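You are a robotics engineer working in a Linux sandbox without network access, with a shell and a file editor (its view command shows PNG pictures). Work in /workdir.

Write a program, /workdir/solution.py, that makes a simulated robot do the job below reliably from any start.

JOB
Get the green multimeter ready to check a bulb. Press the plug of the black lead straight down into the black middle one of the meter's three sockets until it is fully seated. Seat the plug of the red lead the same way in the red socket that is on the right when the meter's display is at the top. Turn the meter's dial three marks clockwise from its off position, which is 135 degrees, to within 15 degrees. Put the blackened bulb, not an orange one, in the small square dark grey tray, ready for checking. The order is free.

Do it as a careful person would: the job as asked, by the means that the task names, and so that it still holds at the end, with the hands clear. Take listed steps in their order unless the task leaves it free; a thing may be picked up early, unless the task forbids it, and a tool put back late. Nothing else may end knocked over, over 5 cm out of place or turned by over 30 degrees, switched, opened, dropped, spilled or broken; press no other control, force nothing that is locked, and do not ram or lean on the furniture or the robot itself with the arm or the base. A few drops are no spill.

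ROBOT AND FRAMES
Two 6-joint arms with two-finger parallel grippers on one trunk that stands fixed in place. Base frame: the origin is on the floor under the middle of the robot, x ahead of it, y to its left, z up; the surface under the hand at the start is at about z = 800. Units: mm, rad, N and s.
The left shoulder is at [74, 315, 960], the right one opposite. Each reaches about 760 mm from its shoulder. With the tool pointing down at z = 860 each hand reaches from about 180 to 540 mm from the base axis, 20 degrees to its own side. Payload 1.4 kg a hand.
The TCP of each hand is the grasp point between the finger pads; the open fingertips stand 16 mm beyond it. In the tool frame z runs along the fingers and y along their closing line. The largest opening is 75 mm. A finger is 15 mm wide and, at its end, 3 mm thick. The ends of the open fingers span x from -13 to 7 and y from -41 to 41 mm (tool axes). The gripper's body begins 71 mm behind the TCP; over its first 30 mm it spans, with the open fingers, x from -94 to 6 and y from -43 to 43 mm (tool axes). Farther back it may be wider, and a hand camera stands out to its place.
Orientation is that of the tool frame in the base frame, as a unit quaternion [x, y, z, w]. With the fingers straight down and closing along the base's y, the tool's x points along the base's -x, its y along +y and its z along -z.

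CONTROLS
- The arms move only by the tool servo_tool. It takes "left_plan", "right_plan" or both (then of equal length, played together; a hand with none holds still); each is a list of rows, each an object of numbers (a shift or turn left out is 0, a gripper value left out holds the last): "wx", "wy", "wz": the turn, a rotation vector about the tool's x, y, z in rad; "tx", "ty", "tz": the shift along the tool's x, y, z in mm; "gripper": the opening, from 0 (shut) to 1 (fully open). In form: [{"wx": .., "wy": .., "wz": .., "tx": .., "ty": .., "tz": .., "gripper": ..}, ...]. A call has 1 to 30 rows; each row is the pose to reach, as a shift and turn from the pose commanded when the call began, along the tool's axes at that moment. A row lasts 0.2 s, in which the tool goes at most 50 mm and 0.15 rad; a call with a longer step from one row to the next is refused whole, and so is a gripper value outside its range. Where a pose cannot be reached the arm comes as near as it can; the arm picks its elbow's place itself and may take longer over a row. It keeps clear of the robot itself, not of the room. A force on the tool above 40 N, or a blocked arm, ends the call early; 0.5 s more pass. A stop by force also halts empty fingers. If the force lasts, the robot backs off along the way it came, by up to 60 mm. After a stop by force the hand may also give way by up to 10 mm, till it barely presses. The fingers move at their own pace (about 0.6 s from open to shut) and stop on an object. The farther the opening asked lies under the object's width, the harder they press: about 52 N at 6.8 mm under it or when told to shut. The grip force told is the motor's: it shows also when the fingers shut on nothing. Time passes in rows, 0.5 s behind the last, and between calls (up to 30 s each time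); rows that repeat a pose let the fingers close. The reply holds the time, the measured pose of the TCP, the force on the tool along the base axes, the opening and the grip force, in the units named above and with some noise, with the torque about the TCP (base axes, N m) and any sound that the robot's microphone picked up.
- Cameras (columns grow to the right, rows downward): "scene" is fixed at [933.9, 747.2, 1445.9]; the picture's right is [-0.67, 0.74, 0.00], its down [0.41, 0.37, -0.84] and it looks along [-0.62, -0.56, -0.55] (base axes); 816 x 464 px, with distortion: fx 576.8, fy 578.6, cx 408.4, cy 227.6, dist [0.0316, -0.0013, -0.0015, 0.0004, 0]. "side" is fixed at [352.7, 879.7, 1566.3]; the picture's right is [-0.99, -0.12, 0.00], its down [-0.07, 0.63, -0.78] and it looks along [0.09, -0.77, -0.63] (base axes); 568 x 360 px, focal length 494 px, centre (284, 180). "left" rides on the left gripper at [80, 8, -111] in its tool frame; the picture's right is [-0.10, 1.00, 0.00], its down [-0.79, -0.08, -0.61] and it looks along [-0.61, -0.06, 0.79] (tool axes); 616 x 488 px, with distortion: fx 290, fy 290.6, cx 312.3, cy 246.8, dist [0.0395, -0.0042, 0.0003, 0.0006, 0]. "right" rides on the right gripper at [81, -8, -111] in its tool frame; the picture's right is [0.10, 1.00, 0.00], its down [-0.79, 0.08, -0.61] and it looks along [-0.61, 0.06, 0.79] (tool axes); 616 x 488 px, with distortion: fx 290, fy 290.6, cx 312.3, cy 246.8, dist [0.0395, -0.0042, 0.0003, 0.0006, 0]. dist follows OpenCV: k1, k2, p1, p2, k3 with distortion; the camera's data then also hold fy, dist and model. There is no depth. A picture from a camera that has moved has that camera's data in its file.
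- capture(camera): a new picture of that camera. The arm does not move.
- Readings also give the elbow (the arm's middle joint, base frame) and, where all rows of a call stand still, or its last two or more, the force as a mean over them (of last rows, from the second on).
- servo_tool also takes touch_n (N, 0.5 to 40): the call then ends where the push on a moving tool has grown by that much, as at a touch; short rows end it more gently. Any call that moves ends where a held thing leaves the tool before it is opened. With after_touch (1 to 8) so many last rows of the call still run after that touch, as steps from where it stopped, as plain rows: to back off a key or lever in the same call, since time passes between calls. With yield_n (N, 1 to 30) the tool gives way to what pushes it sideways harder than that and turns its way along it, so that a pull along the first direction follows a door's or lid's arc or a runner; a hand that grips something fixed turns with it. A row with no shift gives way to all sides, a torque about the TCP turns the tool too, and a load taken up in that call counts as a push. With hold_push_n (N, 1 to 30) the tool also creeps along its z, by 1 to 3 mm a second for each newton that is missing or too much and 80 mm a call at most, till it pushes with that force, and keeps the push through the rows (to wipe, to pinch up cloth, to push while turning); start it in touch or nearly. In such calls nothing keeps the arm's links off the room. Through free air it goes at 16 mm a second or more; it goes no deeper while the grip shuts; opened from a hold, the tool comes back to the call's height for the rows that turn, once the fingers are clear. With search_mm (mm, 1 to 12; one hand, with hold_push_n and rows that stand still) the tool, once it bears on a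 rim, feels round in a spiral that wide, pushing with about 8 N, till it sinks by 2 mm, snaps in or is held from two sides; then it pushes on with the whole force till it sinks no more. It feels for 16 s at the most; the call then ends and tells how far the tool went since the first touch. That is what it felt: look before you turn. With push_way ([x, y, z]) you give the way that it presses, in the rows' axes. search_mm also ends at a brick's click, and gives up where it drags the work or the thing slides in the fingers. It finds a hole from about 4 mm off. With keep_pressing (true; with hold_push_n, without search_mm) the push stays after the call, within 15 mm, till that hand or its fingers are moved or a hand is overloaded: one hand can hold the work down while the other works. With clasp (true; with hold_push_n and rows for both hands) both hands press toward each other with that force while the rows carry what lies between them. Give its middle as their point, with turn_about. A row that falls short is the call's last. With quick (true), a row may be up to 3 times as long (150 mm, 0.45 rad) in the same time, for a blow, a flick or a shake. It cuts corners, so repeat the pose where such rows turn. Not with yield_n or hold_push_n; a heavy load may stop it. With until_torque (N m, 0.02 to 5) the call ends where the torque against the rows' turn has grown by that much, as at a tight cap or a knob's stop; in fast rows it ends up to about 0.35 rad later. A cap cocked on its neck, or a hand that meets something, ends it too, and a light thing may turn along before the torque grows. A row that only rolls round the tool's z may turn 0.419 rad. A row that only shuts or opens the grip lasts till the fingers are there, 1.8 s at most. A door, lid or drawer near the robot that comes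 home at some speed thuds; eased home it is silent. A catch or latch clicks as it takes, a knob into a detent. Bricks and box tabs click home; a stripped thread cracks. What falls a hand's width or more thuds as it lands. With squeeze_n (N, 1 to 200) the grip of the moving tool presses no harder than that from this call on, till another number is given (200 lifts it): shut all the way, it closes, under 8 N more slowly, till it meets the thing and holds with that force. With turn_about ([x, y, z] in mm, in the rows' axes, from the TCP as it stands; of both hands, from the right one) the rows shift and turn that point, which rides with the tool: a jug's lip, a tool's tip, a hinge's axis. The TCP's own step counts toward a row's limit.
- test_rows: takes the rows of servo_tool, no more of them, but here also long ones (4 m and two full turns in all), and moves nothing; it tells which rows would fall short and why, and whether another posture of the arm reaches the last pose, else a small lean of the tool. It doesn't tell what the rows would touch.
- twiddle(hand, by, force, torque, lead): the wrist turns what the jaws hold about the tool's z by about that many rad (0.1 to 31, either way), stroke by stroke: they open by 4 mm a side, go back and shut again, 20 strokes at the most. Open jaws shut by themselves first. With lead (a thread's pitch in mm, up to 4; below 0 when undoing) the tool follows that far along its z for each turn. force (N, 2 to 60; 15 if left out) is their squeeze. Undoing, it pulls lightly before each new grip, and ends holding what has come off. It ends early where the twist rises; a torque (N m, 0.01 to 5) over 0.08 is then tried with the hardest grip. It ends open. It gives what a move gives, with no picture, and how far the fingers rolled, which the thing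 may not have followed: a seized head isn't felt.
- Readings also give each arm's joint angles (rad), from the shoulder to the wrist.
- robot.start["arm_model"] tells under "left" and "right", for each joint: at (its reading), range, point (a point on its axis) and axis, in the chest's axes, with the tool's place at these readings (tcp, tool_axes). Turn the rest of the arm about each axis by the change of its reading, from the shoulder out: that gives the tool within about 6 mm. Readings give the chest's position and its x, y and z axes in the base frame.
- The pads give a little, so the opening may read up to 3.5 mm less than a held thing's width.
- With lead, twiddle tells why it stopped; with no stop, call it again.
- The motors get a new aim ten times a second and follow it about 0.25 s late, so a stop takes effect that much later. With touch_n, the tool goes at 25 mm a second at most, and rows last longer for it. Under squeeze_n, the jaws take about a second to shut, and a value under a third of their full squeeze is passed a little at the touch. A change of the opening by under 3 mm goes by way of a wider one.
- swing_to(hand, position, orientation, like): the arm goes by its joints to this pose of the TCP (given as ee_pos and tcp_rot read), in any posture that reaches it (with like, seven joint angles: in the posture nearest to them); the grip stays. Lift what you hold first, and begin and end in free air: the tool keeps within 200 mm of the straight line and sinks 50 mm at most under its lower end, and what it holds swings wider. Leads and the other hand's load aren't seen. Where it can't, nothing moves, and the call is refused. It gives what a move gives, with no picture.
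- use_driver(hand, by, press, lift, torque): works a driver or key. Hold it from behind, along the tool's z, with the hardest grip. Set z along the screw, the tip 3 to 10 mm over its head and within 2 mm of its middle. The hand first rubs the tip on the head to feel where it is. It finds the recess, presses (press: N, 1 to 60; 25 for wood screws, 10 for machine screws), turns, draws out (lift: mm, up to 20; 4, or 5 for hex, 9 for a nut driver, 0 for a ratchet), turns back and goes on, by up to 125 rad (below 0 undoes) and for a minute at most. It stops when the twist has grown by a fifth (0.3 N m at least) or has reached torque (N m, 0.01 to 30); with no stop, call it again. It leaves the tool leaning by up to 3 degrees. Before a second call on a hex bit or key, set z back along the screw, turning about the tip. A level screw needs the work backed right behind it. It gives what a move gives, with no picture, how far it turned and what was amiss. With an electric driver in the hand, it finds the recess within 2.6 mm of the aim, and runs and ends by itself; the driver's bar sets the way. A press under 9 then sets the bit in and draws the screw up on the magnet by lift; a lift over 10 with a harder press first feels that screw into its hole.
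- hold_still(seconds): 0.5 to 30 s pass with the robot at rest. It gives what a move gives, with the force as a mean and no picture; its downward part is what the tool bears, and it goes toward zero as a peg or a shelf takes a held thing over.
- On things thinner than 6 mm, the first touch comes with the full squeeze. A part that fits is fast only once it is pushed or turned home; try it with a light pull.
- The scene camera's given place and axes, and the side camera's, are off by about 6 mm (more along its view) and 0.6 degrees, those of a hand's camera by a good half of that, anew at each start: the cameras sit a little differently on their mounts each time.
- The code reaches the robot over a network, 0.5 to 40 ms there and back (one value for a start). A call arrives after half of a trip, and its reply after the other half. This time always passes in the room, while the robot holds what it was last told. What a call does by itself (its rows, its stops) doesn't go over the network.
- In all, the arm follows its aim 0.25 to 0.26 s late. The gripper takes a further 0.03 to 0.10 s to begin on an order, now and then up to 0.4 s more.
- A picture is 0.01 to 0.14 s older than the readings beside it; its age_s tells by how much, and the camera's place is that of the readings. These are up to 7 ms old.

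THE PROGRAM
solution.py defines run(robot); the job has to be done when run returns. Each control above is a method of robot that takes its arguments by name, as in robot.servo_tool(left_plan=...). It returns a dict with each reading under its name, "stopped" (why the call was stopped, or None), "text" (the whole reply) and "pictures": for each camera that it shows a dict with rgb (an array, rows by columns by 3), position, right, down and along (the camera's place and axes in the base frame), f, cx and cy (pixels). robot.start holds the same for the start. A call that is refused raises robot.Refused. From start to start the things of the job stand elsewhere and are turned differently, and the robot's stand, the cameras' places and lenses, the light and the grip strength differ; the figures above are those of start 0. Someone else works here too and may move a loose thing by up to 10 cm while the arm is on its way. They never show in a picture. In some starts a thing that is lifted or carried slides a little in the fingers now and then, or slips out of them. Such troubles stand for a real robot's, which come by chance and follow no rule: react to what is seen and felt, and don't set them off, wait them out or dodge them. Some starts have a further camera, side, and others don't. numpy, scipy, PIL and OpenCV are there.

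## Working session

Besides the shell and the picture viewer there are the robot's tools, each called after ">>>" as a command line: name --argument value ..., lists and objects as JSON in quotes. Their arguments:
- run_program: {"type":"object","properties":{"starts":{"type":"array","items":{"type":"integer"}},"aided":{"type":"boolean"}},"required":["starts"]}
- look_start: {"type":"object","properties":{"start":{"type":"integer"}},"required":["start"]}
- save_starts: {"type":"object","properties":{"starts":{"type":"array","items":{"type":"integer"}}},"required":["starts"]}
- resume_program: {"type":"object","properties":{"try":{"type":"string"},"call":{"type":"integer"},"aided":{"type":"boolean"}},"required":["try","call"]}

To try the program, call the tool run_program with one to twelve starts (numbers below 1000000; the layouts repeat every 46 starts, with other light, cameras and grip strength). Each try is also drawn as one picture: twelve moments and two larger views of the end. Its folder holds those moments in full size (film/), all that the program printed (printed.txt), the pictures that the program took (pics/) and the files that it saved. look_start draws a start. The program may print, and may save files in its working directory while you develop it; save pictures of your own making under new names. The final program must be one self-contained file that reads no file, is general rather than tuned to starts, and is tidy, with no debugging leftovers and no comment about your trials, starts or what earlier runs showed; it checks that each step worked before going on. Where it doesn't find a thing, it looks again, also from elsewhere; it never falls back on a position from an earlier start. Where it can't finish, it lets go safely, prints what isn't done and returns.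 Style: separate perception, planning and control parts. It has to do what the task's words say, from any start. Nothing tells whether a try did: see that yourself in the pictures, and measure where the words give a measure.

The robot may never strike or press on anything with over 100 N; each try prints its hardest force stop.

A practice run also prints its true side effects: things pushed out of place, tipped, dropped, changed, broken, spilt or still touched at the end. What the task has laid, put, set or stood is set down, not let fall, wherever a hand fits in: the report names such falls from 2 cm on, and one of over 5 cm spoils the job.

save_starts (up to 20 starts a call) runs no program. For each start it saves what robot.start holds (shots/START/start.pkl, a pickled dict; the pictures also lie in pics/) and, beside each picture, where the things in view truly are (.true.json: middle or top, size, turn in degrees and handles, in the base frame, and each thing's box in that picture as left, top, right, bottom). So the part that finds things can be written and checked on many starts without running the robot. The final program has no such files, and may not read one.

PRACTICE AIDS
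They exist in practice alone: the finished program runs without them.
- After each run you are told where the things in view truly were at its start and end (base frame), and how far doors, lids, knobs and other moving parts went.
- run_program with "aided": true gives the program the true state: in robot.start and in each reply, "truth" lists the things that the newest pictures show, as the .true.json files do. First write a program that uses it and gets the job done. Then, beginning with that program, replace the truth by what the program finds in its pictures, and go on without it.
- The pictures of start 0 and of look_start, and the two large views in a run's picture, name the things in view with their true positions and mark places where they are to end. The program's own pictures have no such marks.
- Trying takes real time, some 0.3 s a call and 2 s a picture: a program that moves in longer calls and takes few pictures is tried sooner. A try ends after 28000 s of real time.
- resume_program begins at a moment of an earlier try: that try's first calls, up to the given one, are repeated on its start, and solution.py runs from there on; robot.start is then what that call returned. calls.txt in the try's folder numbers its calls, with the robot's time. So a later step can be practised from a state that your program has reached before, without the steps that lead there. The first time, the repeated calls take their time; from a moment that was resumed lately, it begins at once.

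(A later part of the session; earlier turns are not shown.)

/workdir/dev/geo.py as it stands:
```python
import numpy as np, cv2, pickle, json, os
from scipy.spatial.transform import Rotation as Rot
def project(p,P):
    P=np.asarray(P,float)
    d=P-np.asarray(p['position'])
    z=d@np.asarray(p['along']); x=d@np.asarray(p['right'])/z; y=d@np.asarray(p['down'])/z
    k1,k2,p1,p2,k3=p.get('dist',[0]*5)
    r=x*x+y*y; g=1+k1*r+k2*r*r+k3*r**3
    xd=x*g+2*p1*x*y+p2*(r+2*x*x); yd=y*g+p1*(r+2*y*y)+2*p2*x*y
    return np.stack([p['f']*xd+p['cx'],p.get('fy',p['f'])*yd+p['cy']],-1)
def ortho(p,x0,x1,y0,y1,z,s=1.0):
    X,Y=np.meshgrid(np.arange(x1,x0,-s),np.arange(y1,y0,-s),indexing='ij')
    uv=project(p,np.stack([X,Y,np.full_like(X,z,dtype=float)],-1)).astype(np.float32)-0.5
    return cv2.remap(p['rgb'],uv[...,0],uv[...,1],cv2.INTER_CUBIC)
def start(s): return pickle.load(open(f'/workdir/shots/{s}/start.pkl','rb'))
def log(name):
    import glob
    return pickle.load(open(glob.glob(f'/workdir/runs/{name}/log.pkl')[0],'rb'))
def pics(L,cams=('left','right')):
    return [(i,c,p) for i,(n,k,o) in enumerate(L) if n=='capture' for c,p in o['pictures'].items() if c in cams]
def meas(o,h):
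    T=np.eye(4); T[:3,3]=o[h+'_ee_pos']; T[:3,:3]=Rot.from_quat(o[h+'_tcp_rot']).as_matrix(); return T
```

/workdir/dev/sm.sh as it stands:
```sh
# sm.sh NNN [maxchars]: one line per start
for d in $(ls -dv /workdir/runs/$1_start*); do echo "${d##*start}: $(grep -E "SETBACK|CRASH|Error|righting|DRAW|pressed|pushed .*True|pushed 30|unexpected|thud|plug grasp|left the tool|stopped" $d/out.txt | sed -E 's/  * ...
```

>>> run_program --starts '[1320,1334,1335,1336,1337,1338,1339,1341,1343,1349,1350,1353]' --aided true

```text
start 1320: the program ran to its end; ended at 436 s after 210 calls; force stops 0; side effects: none; picture: runs/032_start1320/film.png
truly, at the start (base frame, mm): 
truly, at the end (base frame, mm): black lead plug middle [649.0, 34.0, 841.0], turned 76.0 degrees; green multimeter middle [562.0, 38.0, 819.0], turned 89.0 degrees; red lead plug middle [649.0, 58.0, 841.0], turned 87.0 degrees; green multimeter dial middle [579.0, 38.0, 843.0], turned to 135.9 degrees (shut 0.0, open 180.0); blackened bulb middle [381.0, -162.0, 815.0], turned 172.0 degrees; small tray middle [364.0, -168.0, 810.0], turned 97.0 degrees; blue ring lug middle [591.0, -376.0, 803.0], turned -85.0 degrees; right bench drawer middle [455.0, -540.0, 684.0], slid to 0.0 (shut 0.0, open 320.0); green ring lug middle [625.0, -364.0, 803.0], turned -89.0 degrees; relay middle [610.0, -250.0, 820.0], turned -40.0 degrees; indicator bulb middle [657.0, 382.0, 811.0], turned -50.0 degrees; yellow ring lug middle [659.0, -352.0, 803.0], turned -93.0 degrees; black bench probe middle [630.0, 256.0, 805.0], turned 180.0 degrees; left bench drawer middle [455.0, 140.0, 684.0], slid to 0.0 (shut 0.0, open 320.0); socket wrench middle [615.0, -584.0, 806.0], turned -81.0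 degrees; blue phase wire middle [673.0, -479.0, 804.0]
truly, parts that move: green multimeter dial turns from 0 (shut) to 180 (open) degrees: 0 at the start, 0 to 136.2 on the way, 135.9 at the end; left bench drawer slides from 0 (shut) to 320 (open) mm: 0 at the start, 0 to 0 on the way, 0 at the end; green multimeter rel button slides from 0 (shut) to 2 (open) mm: -0 at the start, -0 to -0 on the way, -0 at the end; green multimeter max button slides from 0 (shut) to 2 (open) mm: -0 at the start, -0 to -0 on the way, -0 at the end; green multimeter light button slides from 0 (shut) to 2 (open) mm: -0 at the start, -0 to -0 on the way, -0 at the end; green multimeter hold button slides from 0 (shut) to 2 (open) mm: -0 at the start, -0 to -0 on the way, -0 at the end; tester power switch turns from -16 (shut) to 16 (open) degrees: -16 at the start, -16 to -16 on the way, -16 at the end; right bench drawer slides from 0 (shut) to 320 (open) mm: 0 at the start, 0 to 0 on the way, 0 at the end

start 1334: the program ran to its end; ended at 420 s after 197 calls; force stops 0; side effects: none; picture: runs/032_start1334/film.png
truly, at the start (base frame, mm): black lead plug middle [605.0, 369.0, 816.0], turned -24.0 degrees; green multimeter middle [460.0, 123.0, 819.0], turned 42.0 degrees; red lead plug middle [507.0, 274.0, 816.0], turned -31.0 degrees; green multimeter dial middle [471.0, 110.0, 843.0], turned to 0.0 degrees (shut 0.0, open 180.0); blackened bulb middle [580.0, -101.0, 811.0], turned -90.0 degrees; small tray middle [405.0, -157.0, 810.0], turned -170.0 degrees; green multimeter rel button middle [461.0, 159.0, 840.0], slid to -0.0 (shut 0.0, open 2.0); green multimeter max button middle [449.0, 148.0, 840.0], slid to -0.0 (shut 0.0,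 open 2.0); green multimeter light button middle [436.0, 137.0, 840.0], slid to -0.0 (shut 0.0, open 2.0); green multimeter hold button middle [423.0, 125.0, 840.0], slid to -0.0 (shut 0.0, open 2.0); blue ring lug middle [641.0, -376.0, 803.0], turned -85.0 degrees; relay middle [660.0, -250.0, 820.0], turned -40.0 degrees; left bench drawer middle [505.0, 140.0, 684.0], slid to 0.0 (shut 0.0, open 320.0); green ring lug middle [675.0, -364.0, 803.0], turned -89.0 degrees; black bench probe middle [678.0, 266.0, 805.0], turned 174.0 degrees; yellow ring lug middle [709.0, -352.0, 803.0], turned -93.0 degrees
truly, at the end (base frame, mm): black lead plug middle [505.0, 60.0, 841.0], turned -56.0 degrees; green multimeter middle [459.0, 122.0, 819.0], turned 43.0 degrees; red lead plug middle [537.0, 79.0, 841.0], turned 87.0 degrees; green multimeter dial middle [471.0, 109.0, 843.0], turned to 135.0 degrees (shut 0.0, open 180.0); blackened bulb middle [424.0, -154.0, 815.0], turned -129.0 degrees; small tray middle [405.0, -157.0, 810.0], turned -170.0 degrees; green multimeter rel button middle [460.0, 158.0, 840.0], slid to -0.0 (shut 0.0, open 2.0); green multimeter max button middle [448.0, 147.0, 840.0], slid to -0.0 (shut 0.0, open 2.0); green multimeter light button middle [435.0, 135.0, 840.0], slid to -0.0 (shut 0.0, open 2.0); green multimeter hold button middle [423.0, 124.0, 840.0], slid to -0.0 (shut 0.0, open 2.0); blue ring lug middle [641.0, -376.0, 803.0], turned -85.0 degrees; right bench drawer middle [505.0, -540.0, 684.0], slid to 0.0 (shut 0.0, open 320.0); green ring lug middle [675.0, -364.0, 803.0], turned -89.0 degrees; relay middle [660.0, -250.0, 820.0], turned -40.0 degrees; left bench drawer middle [505.0, 140.0, 684.0], slid to 0.0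 (shut 0.0, open 320.0); yellow ring lug middle [709.0, -352.0, 803.0], turned -93.0 degrees
truly, parts that move: green multimeter dial turns from 0 (shut) to 180 (open) degrees: 0 at the start, 0 to 136.2 on the way, 135 at the end; green multimeter rel button slides from 0 (shut) to 2 (open) mm: -0 at the start, -0 to -0 on the way, -0 at the end; green multimeter max button slides from 0 (shut) to 2 (open) mm: -0 at the start, -0 to -0 on the way, -0 at the end; green multimeter light button slides from 0 (shut) to 2 (open) mm: -0 at the start, -0 to -0 on the way, -0 at the end; green multimeter hold button slides from 0 (shut) to 2 (open) mm: -0 at the start, -0 to -0 on the way, -0 at the end; left bench drawer slides from 0 (shut) to 320 (open) mm: 0 at the start, 0 to 0 on the way, 0 at the end; right bench drawer slides from 0 (shut) to 320 (open) mm: 0 at the start, 0 to 0 on the way, 0 at the end

start 1335: the program ran to its end; ended at 446 s after 214 calls; force stops 0; side effects: none; picture: runs/032_start1335/film.png
truly, at the start (base frame, mm): 
truly, at the end (base frame, mm): black lead plug middle [369.0, -59.0, 841.0], turned 85.0 degrees; green multimeter middle [435.0, -82.0, 819.0], turned -108.0 degrees; red lead plug middle [362.0, -81.0, 841.0], turned 70.0 degrees; green multimeter dial middle [419.0, -77.0, 843.0], turned to 135.2 degrees (shut 0.0, open 180.0); blackened bulb middle [420.0, -271.0, 815.0], turned -165.0 degrees; small tray middle [405.0, -274.0, 810.0], turned -124.0 degrees; green multimeter rel button middle [452.0, -115.0, 840.0], slid to -0.0 (shut 0.0, open 2.0); blue ring lug middle [591.0, -476.0, 803.0], turned -85.0 degrees; relay middle [610.0, -350.0, 820.0], turned -40.0 degrees; green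 multimeter max button middle [457.0, -99.0, 840.0], slid to -0.0 (shut 0.0, open 2.0); green multimeter light button middle [462.0, -83.0, 840.0], slid to -0.0 (shut 0.0, open 2.0); green ring lug middle [625.0, -464.0, 803.0], turned -89.0 degrees; green multimeter hold button middle [468.0, -67.0, 840.0], slid to -0.0 (shut 0.0, open 2.0); indicator bulb middle [657.0, 282.0, 811.0], turned -50.0 degrees; right bench drawer middle [455.0, -640.0, 684.0], slid to 0.0 (shut 0.0, open 320.0); yellow ring lug middle [659.0, -452.0, 803.0], turned -93.0 degrees
truly, parts that move: green multimeter dial turns from 0 (shut) to 180 (open) degrees: 0 at the start, 0 to 135.4 on the way, 135.2 at the end; green multimeter hold button slides from 0 (shut) to 2 (open) mm: -0 at the start, -0 to -0 on the way, -0 at the end; green multimeter light button slides from 0 (shut) to 2 (open) mm: -0 at the start, -0 to -0 on the way, -0 at the end; green multimeter max button slides from 0 (shut) to 2 (open) mm: -0 at the start, -0 to -0 on the way, -0 at the end; green multimeter rel button slides from 0 (shut) to 2 (open) mm: -0 at the start, -0 to -0 on the way, -0 at the end; left bench drawer slides from 0 (shut) to 320 (open) mm: 0 at the start, 0 to 0 on the way, 0 at the end; right bench drawer slides from 0 (shut) to 320 (open) mm: 0 at the start, 0 to 0 on the way, 0 at the end

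start 1336: the program ran to its end; ended at 335 s after 155 calls; force stops 0; side effects: none; picture: runs/032_start1336/film.png
truly, at the start (base frame, mm): black lead plug middle [457.0, 326.0, 816.0], turned -172.0 degrees; green multimeter middle [429.0, 147.0, 819.0], turned -4.0 degrees; red lead plug middle [528.0, 270.0, 816.0], turned 13.0 degrees; green multimeter dial middle [428.0, 130.0, 843.0], turned to 0.0 degrees (shut 0.0, open 180.0); blackened bulb middle [530.0, -101.0, 811.0], turned -90.0 degrees; small tray middle [370.0, -238.0, 810.0], turned -48.0 degrees; green multimeter hold button middle [405.0, 175.0, 840.0], slid to -0.0 (shut 0.0, open 2.0); green multimeter light button middle [422.0, 174.0, 840.0], slid to -0.0 (shut 0.0, open 2.0); green multimeter max button middle [439.0, 173.0, 840.0], slid to -0.0 (shut 0.0, open 2.0); green multimeter rel button middle [456.0, 172.0, 840.0], slid to -0.0 (shut 0.0, open 2.0); blue ring lug middle [591.0, -376.0, 803.0], turned -85.0 degrees; relay middle [610.0, -250.0, 820.0], turned -40.0 degrees; green ring lug middle [625.0, -364.0, 803.0], turned -89.0 degrees; black bench probe middle [628.0, 266.0, 805.0], turned 174.0 degrees; left bench drawer middle [455.0, 140.0, 684.0], slid to 0.0 (shut 0.0, open 320.0); yellow ring lug middle [659.0, -352.0, 803.0], turned -93.0 degrees
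truly, at the end (base frame, mm): black lead plug middle [421.0, 79.0, 841.0], turned -173.0 degrees; green multimeter middle [427.0, 149.0, 819.0], turned -4.0 degrees; red lead plug middle [453.0, 70.0, 841.0], turned 92.0 degrees; green multimeter dial middle [426.0, 132.0, 843.0], turned to 135.0 degrees (shut 0.0, open 180.0); blackened bulb middle [383.0, -243.0, 815.0], turned 122.0 degrees; small tray middle [370.0, -238.0, 810.0], turned -48.0 degrees; green multimeter hold button middle [404.0, 177.0, 840.0], slid to -0.0 (shut 0.0, open 2.0); green multimeter light button middle [420.0, 176.0, 840.0], slid to -0.0 (shut 0.0, open 2.0); green multimeter max button middle [437.0, 175.0, 840.0], slid to -0.0 (shut 0.0, open 2.0); green multimeter rel button middle [454.0, 174.0, 840.0], slid to -0.0 (shut 0.0, open 2.0); blue ring lug middle [591.0, -376.0, 803.0], turned -85.0 degrees; right bench drawer middle [455.0, -540.0, 684.0], slid to 0.0 (shut 0.0, open 320.0); green ring lug middle [625.0, -364.0, 803.0], turned -89.0 degrees; relay middle [610.0, -250.0, 820.0], turned -40.0 degrees; black bench probe middle [624.0, 263.0, 805.0], turned 173.0 degrees; indicator bulb middle [657.0, 382.0, 811.0], turned -50.0 degrees
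truly, parts that move: green multimeter dial turns from 0 (shut) to 180 (open) degrees: 0 at the start, 0 to 135.5 on the way, 135 at the end; green multimeter hold button slides from 0 (shut) to 2 (open) mm: -0 at the start, -0 to -0 on the way, -0 at the end; green multimeter light button slides from 0 (shut) to 2 (open) mm: -0 at the start, -0 to -0 on the way, -0 at the end; green multimeter max button slides from 0 (shut) to 2 (open) mm: -0 at the start, -0 to -0 on the way, -0 at the end; green multimeter rel button slides from 0 (shut) to 2 (open) mm: -0 at the start, -0 to -0 on the way, -0 at the end; left bench drawer slides from 0 (shut) to 320 (open) mm: 0 at the start, 0 to 0 on the way, 0 at the end; right bench drawer slides from 0 (shut) to 320 (open) mm: 0 at the start, 0 to 0 on the way, 0 at the end

start 1337: the program ran to its end; ended at 301 s after 143 calls; force stops 0; side effects: none; picture: runs/032_start1337/film.png
truly, at the start (base frame, mm): black lead plug middle [457.0, 222.0, 816.0], turned -109.0 degrees; green multimeter middle [445.0, 82.0, 819.0], turned -92.0 degrees; red lead plug middle [563.0, 175.0, 816.0], turned 123.0 degrees; green multimeter dial middle [428.0, 83.0, 843.0], turned to 0.0 degrees (shut 0.0, open 180.0); blackened bulb middle [530.0, -151.0, 811.0], turned -90.0 degrees; small tray middle [420.0, -127.0, 810.0], turned -29.0 degrees; green multimeter hold button middle [472.0, 107.0, 840.0], slid to -0.0 (shut 0.0, open 2.0); relay middle [610.0, -300.0, 820.0], turned -40.0 degrees; green multimeter light button middle [471.0, 90.0, 840.0], slid to -0.0 (shut 0.0, open 2.0); green multimeter max button middle [471.0, 73.0, 840.0], slid to -0.0 (shut 0.0, open 2.0); blue ring lug middle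 [591.0, -426.0, 803.0], turned -85.0 degrees; green multimeter rel button middle [470.0, 56.0, 840.0], slid to -0.0 (shut 0.0, open 2.0); black bench probe middle [628.0, 216.0, 805.0], turned 174.0 degrees; green ring lug middle [625.0, -414.0, 803.0], turned -89.0 degrees; indicator bulb middle [657.0, 332.0, 811.0], turned -50.0 degrees; black bench lead middle [646.0, 224.0, 803.0]
truly, at the end (base frame, mm): black lead plug middle [368.0, 94.0, 841.0], turned 165.0 degrees; green multimeter middle [444.0, 83.0, 819.0], turned -92.0 degrees; red lead plug middle [373.0, 61.0, 841.0], turned 72.0 degrees; green multimeter dial middle [427.0, 83.0, 843.0], turned to 135.0 degrees (shut 0.0, open 180.0); blackened bulb middle [427.0, -121.0, 815.0], turned -179.0 degrees; small tray middle [420.0, -127.0, 810.0], turned -29.0 degrees; blue ring lug middle [591.0, -426.0, 803.0], turned -85.0 degrees; green multimeter hold button middle [471.0, 107.0, 840.0], slid to -0.0 (shut 0.0, open 2.0); relay middle [610.0, -300.0, 820.0], turned -40.0 degrees; green ring lug middle [625.0, -414.0, 803.0], turned -89.0 degrees; green multimeter light button middle [470.0, 90.0, 840.0], slid to -0.0 (shut 0.0, open 2.0); right bench drawer middle [455.0, -590.0, 684.0], slid to 0.0 (shut 0.0, open 320.0); green multimeter max button middle [470.0, 73.0, 840.0], slid to -0.0 (shut 0.0, open 2.0); yellow ring lug middle [659.0, -402.0, 803.0], turned -93.0 degrees; green multimeter rel button middle [469.0, 57.0, 840.0], slid to -0.0 (shut 0.0, open 2.0); indicator bulb middle [657.0, 332.0, 811.0], turned -50.0 degrees
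truly, parts that move: green multimeter dial turns from 0 (shut) to 180 (open) degrees: 0 at the start, 0 to 135 on the way, 135 at the end; green multimeter hold button slides from 0 (shut) to 2 (open) mm: -0 at the start, -0 to -0 on the way, -0 at the end; green multimeter light button slides from 0 (shut) to 2 (open) mm: -0 at the start, -0 to -0 on the way, -0 at the end; green multimeter max button slides from 0 (shut) to 2 (open) mm: -0 at the start, -0 to -0 on the way, -0 at the end; green multimeter rel button slides from 0 (shut) to 2 (open) mm: -0 at the start, -0 to -0 on the way, -0 at the end; left bench drawer slides from 0 (shut) to 320 (open) mm: 0 at the start, 0 to 0 on the way, 0 at the end; right bench drawer slides from 0 (shut) to 320 (open) mm: 0 at the start, 0 to 0 on the way, 0 at the end

start 1338: the program ran to its end; ended at 340 s after 160 calls; force stops 0; side effects: none; picture: runs/032_start1338/film.png
truly, at the start (base frame, mm): 
truly, at the end (base frame, mm): 
truly, parts that move: green multimeter dial turns from 0 (shut) to 180 (open) degrees: 0 at the start, 0 to 135 on the way, 135 at the end; green multimeter light button slides from 0 (shut) to 2 (open) mm: -0 at the start, -0 to -0 on the way, -0 at the end; green multimeter max button slides from 0 (shut) to 2 (open) mm: -0 at the start, -0 to -0 on the way, -0 at the end; green multimeter hold button slides from 0 (shut) to 2 (open) mm: -0 at the start, -0 to -0 on the way, -0 at the end; green multimeter rel button slides from 0 (shut) to 2 (open) mm: -0 at the start, -0 to -0 on the way, -0 at the end; left bench drawer slides from 0 (shut) to 320 (open) mm: 0 at the start, 0 to 0 on the way, 0 at the end

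start 1339: the program ran to its end; ended at 404 s after 192 calls; force stops 0; side effects: none; picture: runs/032_start1339/film.png
truly, at the start (base frame, mm): 
truly, at the end (base frame, mm): 
truly, parts that move: green multimeter dial turns from 0 (shut) to 180 (open) degrees: 0 at the start, 0 to 135 on the way, 135 at the end; green multimeter light button slides from 0 (shut) to 2 (open) mm: -0 at the start, -0 to -0 on the way, -0 at the end; green multimeter max button slides from 0 (shut) to 2 (open) mm: -0 at the start, -0 to -0 on the way, -0 at the end; green multimeter hold button slides from 0 (shut) to 2 (open) mm: -0 at the start, -0 to -0 on the way, -0 at the end; green multimeter rel button slides from 0 (shut) to 2 (open) mm: -0 at the start, -0 to -0 on the way, -0 at the end; left bench drawer slides from 0 (shut) to 320 (open) mm: 0 at the start, 0 to 0 on the way, 0 at the end

start 1341: the program ran to its end; ended at 376 s after 172 calls; force stops 0; side effects: none; picture: runs/032_start1341/film.png
truly, at the start (base frame, mm): 
truly, at the end (base frame, mm): black lead plug middle [447.0, -39.0, 841.0], turned 178.0 degrees; green multimeter middle [468.0, 28.0, 819.0], turned -16.0 degrees; red lead plug middle [477.0, -53.0, 841.0], turned 89.0 degrees; green multimeter dial middle [463.0, 12.0, 843.0], turned to 134.9 degrees (shut 0.0, open 180.0); blackened bulb middle [480.0, -232.0, 815.0], turned 174.0 degrees; small tray middle [480.0, -231.0, 810.0], turned 19.0 degrees; green multimeter hold button middle [451.0, 60.0, 840.0], slid to -0.0 (shut 0.0, open 2.0); green multimeter light button middle [467.0, 55.0, 840.0], slid to -0.0 (shut 0.0, open 2.0); blue ring lug middle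 [641.0, -426.0, 803.0], turned -85.0 degrees; green multimeter max button middle [483.0, 51.0, 840.0], slid to -0.0 (shut 0.0, open 2.0); right bench drawer middle [505.0, -590.0, 684.0], slid to 0.0 (shut 0.0, open 320.0); relay middle [660.0, -300.0, 820.0], turned -40.0 degrees; green multimeter rel button middle [499.0, 46.0, 840.0], slid to -0.0 (shut 0.0, open 2.0); green ring lug middle [675.0, -414.0, 803.0], turned -89.0 degrees
truly, parts that move: green multimeter dial turns from 0 (shut) to 180 (open) degrees: 0 at the start, 0 to 135.1 on the way, 134.9 at the end; green multimeter hold button slides from 0 (shut) to 2 (open) mm: -0 at the start, -0 to -0 on the way, -0 at the end; green multimeter light button slides from 0 (shut) to 2 (open) mm: -0 at the start, -0 to -0 on the way, -0 at the end; right bench drawer slides from 0 (shut) to 320 (open) mm: 0 at the start, 0 to 0 on the way, 0 at the end; green multimeter max button slides from 0 (shut) to 2 (open) mm: -0 at the start, -0 to -0 on the way, -0 at the end; green multimeter rel button slides from 0 (shut) to 2 (open) mm: -0 at the start, -0 to -0 on the way, -0 at the end; left bench drawer slides from 0 (shut) to 320 (open) mm: 0 at the start, 0 to 0 on the way, 0 at the end

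start 1343: the program ran to its end; ended at 368 s after 177 calls; force stops 0; side effects: none; picture: runs/032_start1343/film.png
truly, at the start (base frame, mm): 
truly, at the end (base frame, mm): black lead plug middle [462.0, 40.0, 841.0], turned 105.0 degrees; green multimeter middle [532.0, 45.0, 819.0], turned -85.0 degrees; red lead plug middle [464.0, 15.0, 841.0], turned 84.0 degrees; green multimeter dial middle [515.0, 43.0, 843.0], turned to 135.2 degrees (shut 0.0, open 180.0); blackened bulb middle [379.0, -178.0, 815.0], turned 141.0 degrees; small tray middle [360.0, -180.0, 810.0], turned 37.0 degrees; blue ring lug middle [591.0, -376.0, 803.0], turned -85.0 degrees; right bench drawer middle [455.0, -540.0, 684.0], slid to 0.0 (shut 0.0, open 320.0); green ring lug middle [625.0, -364.0, 803.0], turned -89.0 degrees; relay middle [610.0, -250.0, 820.0], turned -40.0 degrees; black bench probe middle [624.0, 264.0, 805.0], turned 175.0 degrees; indicator bulb middle [657.0, 382.0, 811.0], turned -50.0 degrees; yellow ring lug middle [659.0, -352.0, 803.0], turned -93.0 degrees; socket wrench middle [615.0, -584.0, 806.0], turned -81.0 degrees; left bench drawer middle [455.0, 140.0, 684.0], slid to 0.0 (shut 0.0, open 320.0); blue phase wire middle [673.0, -479.0, 804.0]
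truly, parts that move: green multimeter dial turns from 0 (shut) to 180 (open) degrees: 0 at the start, 0 to 135.3 on the way, 135.2 at the end; left bench drawer slides from 0 (shut) to 320 (open) mm: 0 at the start, 0 to 0 on the way, 0 at the end; green multimeter hold button slides from 0 (shut) to 2 (open) mm: -0 at the start, -0 to -0 on the way, -0 at the end; green multimeter max button slides from 0 (shut) to 2 (open) mm: -0 at the start, -0 to -0 on the way, -0 at the end; green multimeter light button slides from 0 (shut) to 2 (open) mm: -0 at the start, -0 to -0 on the way, -0 at the end; green multimeter rel button slides from 0 (shut) to 2 (open) mm: -0 at the start, -0 to -0 on the way, -0 at the end; right bench drawer slides from 0 (shut) to 320 (open) mm: 0 at the start, 0 to 0 on the way, 0 at the end

start 1349: the program ran to its end; ended at 364 s after 176 calls; force stops 0; side effects: none; picture: runs/032_start1349/film.png
truly, at the start (base frame, mm): 
truly, at the end (base frame, mm): 
truly, parts that move: green multimeter dial turns from 0 (shut) to 180 (open) degrees: 0 at the start, 0 to 135 on the way, 135 at the end; green multimeter max button slides from 0 (shut) to 2 (open) mm: -0 at the start, -0 to -0 on the way, -0 at the end; green multimeter rel button slides from 0 (shut) to 2 (open) mm: -0 at the start, -0 to -0 on the way, -0 at the end; green multimeter light button slides from 0 (shut) to 2 (open) mm: -0 at the start, -0 to -0 on the way, -0 at the end; green multimeter hold button slides from 0 (shut) to 2 (open) mm: -0 at the start, -0 to -0 on the way, -0 at the end; left bench drawer slides from 0 (shut) to 320 (open) mm: 0 at the start, 0 to 0 on the way, 0 at the end; tester power switch turns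 from -16 (shut) to 16 (open) degrees: -16 at the start, -16 to -16 on the way, -16 at the end

start 1350: the program ran to its end; ended at 308 s after 151 calls; force stops 0; side effects: none; picture: runs/032_start1350/film.png
truly, at the start (base frame, mm): black lead plug middle [600.0, 315.0, 816.0], turned 104.0 degrees; green multimeter middle [465.0, 57.0, 819.0], turned -88.0 degrees; red lead plug middle [577.0, 196.0, 816.0], turned 67.0 degrees; green multimeter dial middle [448.0, 56.0, 843.0], turned to 0.0 degrees (shut 0.0, open 180.0); blackened bulb middle [530.0, -101.0, 811.0], turned -90.0 degrees; small tray middle [413.0, -239.0, 810.0], turned 28.0 degrees; blue ring lug middle [591.0, -376.0, 803.0], turned -85.0 degrees; relay middle [610.0, -250.0, 820.0], turned -40.0 degrees; green multimeter hold button middle [490.0, 83.0, 840.0], slid to -0.0 (shut 0.0, open 2.0); green ring lug middle [625.0, -364.0, 803.0], turned -89.0 degrees; black bench probe middle [628.0, 266.0, 805.0], turned 174.0 degrees; green multimeter light button middle [491.0, 66.0, 840.0], slid to -0.0 (shut 0.0, open 2.0); left bench drawer middle [455.0, 140.0, 684.0], slid to 0.0 (shut 0.0, open 320.0); green multimeter max button middle [491.0, 49.0, 840.0], slid to -0.0 (shut 0.0, open 2.0); yellow ring lug middle [659.0, -352.0, 803.0], turned -93.0 degrees; indicator bulb middle [657.0, 382.0, 811.0], turned -50.0 degrees
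truly, at the end (base frame, mm): black lead plug middle [395.0, 58.0, 841.0], turned 103.0 degrees; green multimeter middle [465.0, 58.0, 819.0], turned -89.0 degrees; red lead plug middle [396.0, 32.0, 841.0], turned 79.0 degrees; green multimeter dial middle [448.0, 58.0, 843.0], turned to 135.1 degrees (shut 0.0, open 180.0); blackened bulb middle [416.0, -235.0, 815.0], turned -121.0 degrees; small tray middle [413.0, -239.0, 810.0], turned 28.0 degrees; blue ring lug middle [591.0, -376.0, 803.0], turned -85.0 degrees; right bench drawer middle [455.0, -540.0, 684.0], slid to 0.0 (shut 0.0, open 320.0); green ring lug middle [625.0, -364.0, 803.0], turned -89.0 degrees; relay middle [610.0, -250.0, 820.0], turned -40.0 degrees; green multimeter hold button middle [491.0, 84.0, 840.0], slid to -0.0 (shut 0.0, open 2.0); black bench probe middle [621.0, 267.0, 805.0], turned 173.0 degrees; indicator bulb middle [657.0, 382.0, 811.0], turned -50.0 degrees; green multimeter light button middle [491.0, 67.0, 840.0], slid to -0.0 (shut 0.0, open 2.0); yellow ring lug middle [659.0, -352.0, 803.0], turned -93.0 degrees; left bench drawer middle [455.0, 140.0, 684.0], slid to 0.0 (shut 0.0, open 320.0)
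truly, parts that move: green multimeter dial turns from 0 (shut) to 180 (open) degrees: 0 at the start, 0 to 135.1 on the way, 135.1 at the end; green multimeter hold button slides from 0 (shut) to 2 (open) mm: -0 at the start, -0 to -0 on the way, -0 at the end; green multimeter light button slides from 0 (shut) to 2 (open) mm: -0 at the start, -0 to -0 on the way, -0 at the end; left bench drawer slides from 0 (shut) to 320 (open) mm: 0 at the start, 0 to 0 on the way, 0 at the end; green multimeter max button slides from 0 (shut) to 2 (open) mm: -0 at the start, -0 to -0 on the way, -0 at the end; green multimeter rel button slides from 0 (shut) to 2 (open) mm: -0 at the start, -0 to -0 on the way, -0 at the end; right bench drawer slides from 0 (shut) to 320 (open) mm: 0 at the start, 0 to 0 on the way, 0 at the end

start 1353: the program ran to its end; ended at 315 s after 149 calls; force stops 0; side effects: none; picture: runs/032_start1353/film.png
truly, at the start (base frame, mm): 
truly, at the end (base frame, mm): 
truly, parts that move: green multimeter dial turns from 0 (shut) to 180 (open) degrees: 0 at the start, 0 to 135.8 on the way, 135 at the end; green multimeter light button slides from 0 (shut) to 2 (open) mm: -0 at the start, -0 to -0 on the way, -0 at the end; green multimeter hold button slides from 0 (shut) to 2 (open) mm: -0 at the start, -0 to -0 on the way, -0 at the end; green multimeter max button slides from 0 (shut) to 2 (open) mm: -0 at the start, -0 to -0 on the way, -0 at the end; green multimeter rel button slides from 0 (shut) to 2 (open) mm: -0 at the start, -0 to -0 on the way, -0 at the end
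```

```bash
cd /workdir/dev; python fin.py 032; sh sm.sh 032 300
```

```text
1320  r(22,-78,841) b(-1,-79,841) bulb 18/815 gmeter 6/3 stray 0/0 bprobe 10/6 rprobe 1/0
1334  r(22,-79,841) b(-0,-78,841) bulb 19/815 gmeter 1/1 stray 0/0 bprobe 9/-2 rprobe 1/-1
1335  r(21,-78,841) b(0,-78,841) bulb 15/815 gmeter 3/-1 stray 0/0 rprobe 15/-4 bprobe 3/2
1336  r(23,-78,841) b(1,-78,841) bulb 14/815 gmeter 3/0 stray 0/0 bprobe 5/-1 rprobe 0/-1
1337  r(22,-78,841) b(-0,-78,841) bulb 9/815 gmeter 1/0 stray 0/0 bprobe 2/-1 rprobe 2/-12
1338  r(22,-78,841) b(-0,-78,841) bulb 12/815 gmeter 1/0 stray 0/0 rprobe 12/1 bprobe 2/1
1339  r(22,-78,841) b(-0,-78,841) bulb 10/815 gmeter 0/0 stray 0/0 rprobe 1/-2 bprobe 2/1
1341  r(23,-78,841) b(0,-78,841) bulb 1/815 gmeter 1/-1 stray 0/0 rprobe 1/-7 bprobe 1/0
1343  r(22,-79,841) b(0,-78,841) bulb 19/815 gmeter 0/0 stray 0/0 bprobe 4/1 rprobe 1/-2
1349  r(21,-78,841) b(-1,-79,841) bulb 17/815 gmeter 2/0 stray 0/0 rprobe 1/-2 bprobe 5/2
1350  r(23,-78,841) b(1,-78,841) bulb 5/815 gmeter 1/-1 stray 0/0 bprobe 7/-1 rprobe 2/-13
1353  r(22,-79,841) b(0,-78,841) bulb 4/815 gmeter 2/3 stray 0/0 rprobe 1/0 bprobe 0/0
1320: 100 l37k0t0;[-1.8 1.4 -1.7];[1.6 0.3 -8.5];139 P12 snap;152 l37k0t0;[0.4 0.3 -7.6];179 P12 snap;
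1334: 55 l25k20t0;[3.4 -0.5 0.6];[-3.2 0.2 -5.4];98 P12 snap;111 l37k0t-180;[-0. 1.4 0.8];[4.8 -0.9 0.7];[1.2 0.6 0.8];[3.7 0. -5.6];184 P12 snap;
1335: 78 l13k-20t0;[3. -0.6 -0.7];[-1.2 0.2 -7.1];123 P12 snap;136 l17k10t0;[-0.4 1.3 -1.4];[0.7 -1.6 -0.5];[-0.3 0.1 -1.];[1.3 0.2 -4.2];201 P12 snap;
1336: 57 l29k0t0;[-1.3 1. -1.2];[0.7 0.2 -7.2];99 P12 snap;112 l29k0t180;[1.6 -0.4 -5.8];142 P12 snap;
1337: 56 l25k0t0;[1. 0.1 -6.];88 P12 snap;101 l25k0t180;[3.2 -0.3 -5.9];130 P12 snap;
1338: 61 l29k0t0;[-0.6 0.4 -6.5];88 P12 snap;101 l29k0t180;[1.1 -0.7 -0.2];[3.3 -0.2 -6.4];145 P12 snap;
1339: 79 l13k0t-180;[2.5 1.7 -1.];[2.4 -1.9 0.1];[1.6 0.1 -6.1];138 P12 snap;151 l25k0t0;[-0.8 0. -5.7];179 P12 snap;
1341: 83 l33k0t0;[1.2 0.1 -8.];114 P12 snap;127 l37k0t180;[2.1 -0.3 -6.2];159 P12 snap;
1343: 81 l29k0t0;[0.7 0.1 -7.];109 P12 snap;122 l29k0t0;[2.7 -1.5 -0.2];[0.4 0. -6.2];164 P15 snap;
1349: 94 l17k-10t0;[-0.3 0. -6.4];122 P12 snap;135 l25k0t0;[0.9 0.2 -7.4];163 P12 snap;
1350: 57 l29k0t0;[1.1 0.3 -7.5];85 P12 snap;98 l29k0t0;[3.5 -1. -1.4];[0.1 0. -6.8];138 P12 snap;
1353: 62 l29k0t0;[-0.7 0.3 -6.6];93 P12 snap;106 l29k0t180;[4.8 -0.1 -4.3];136 P12 snap;
```

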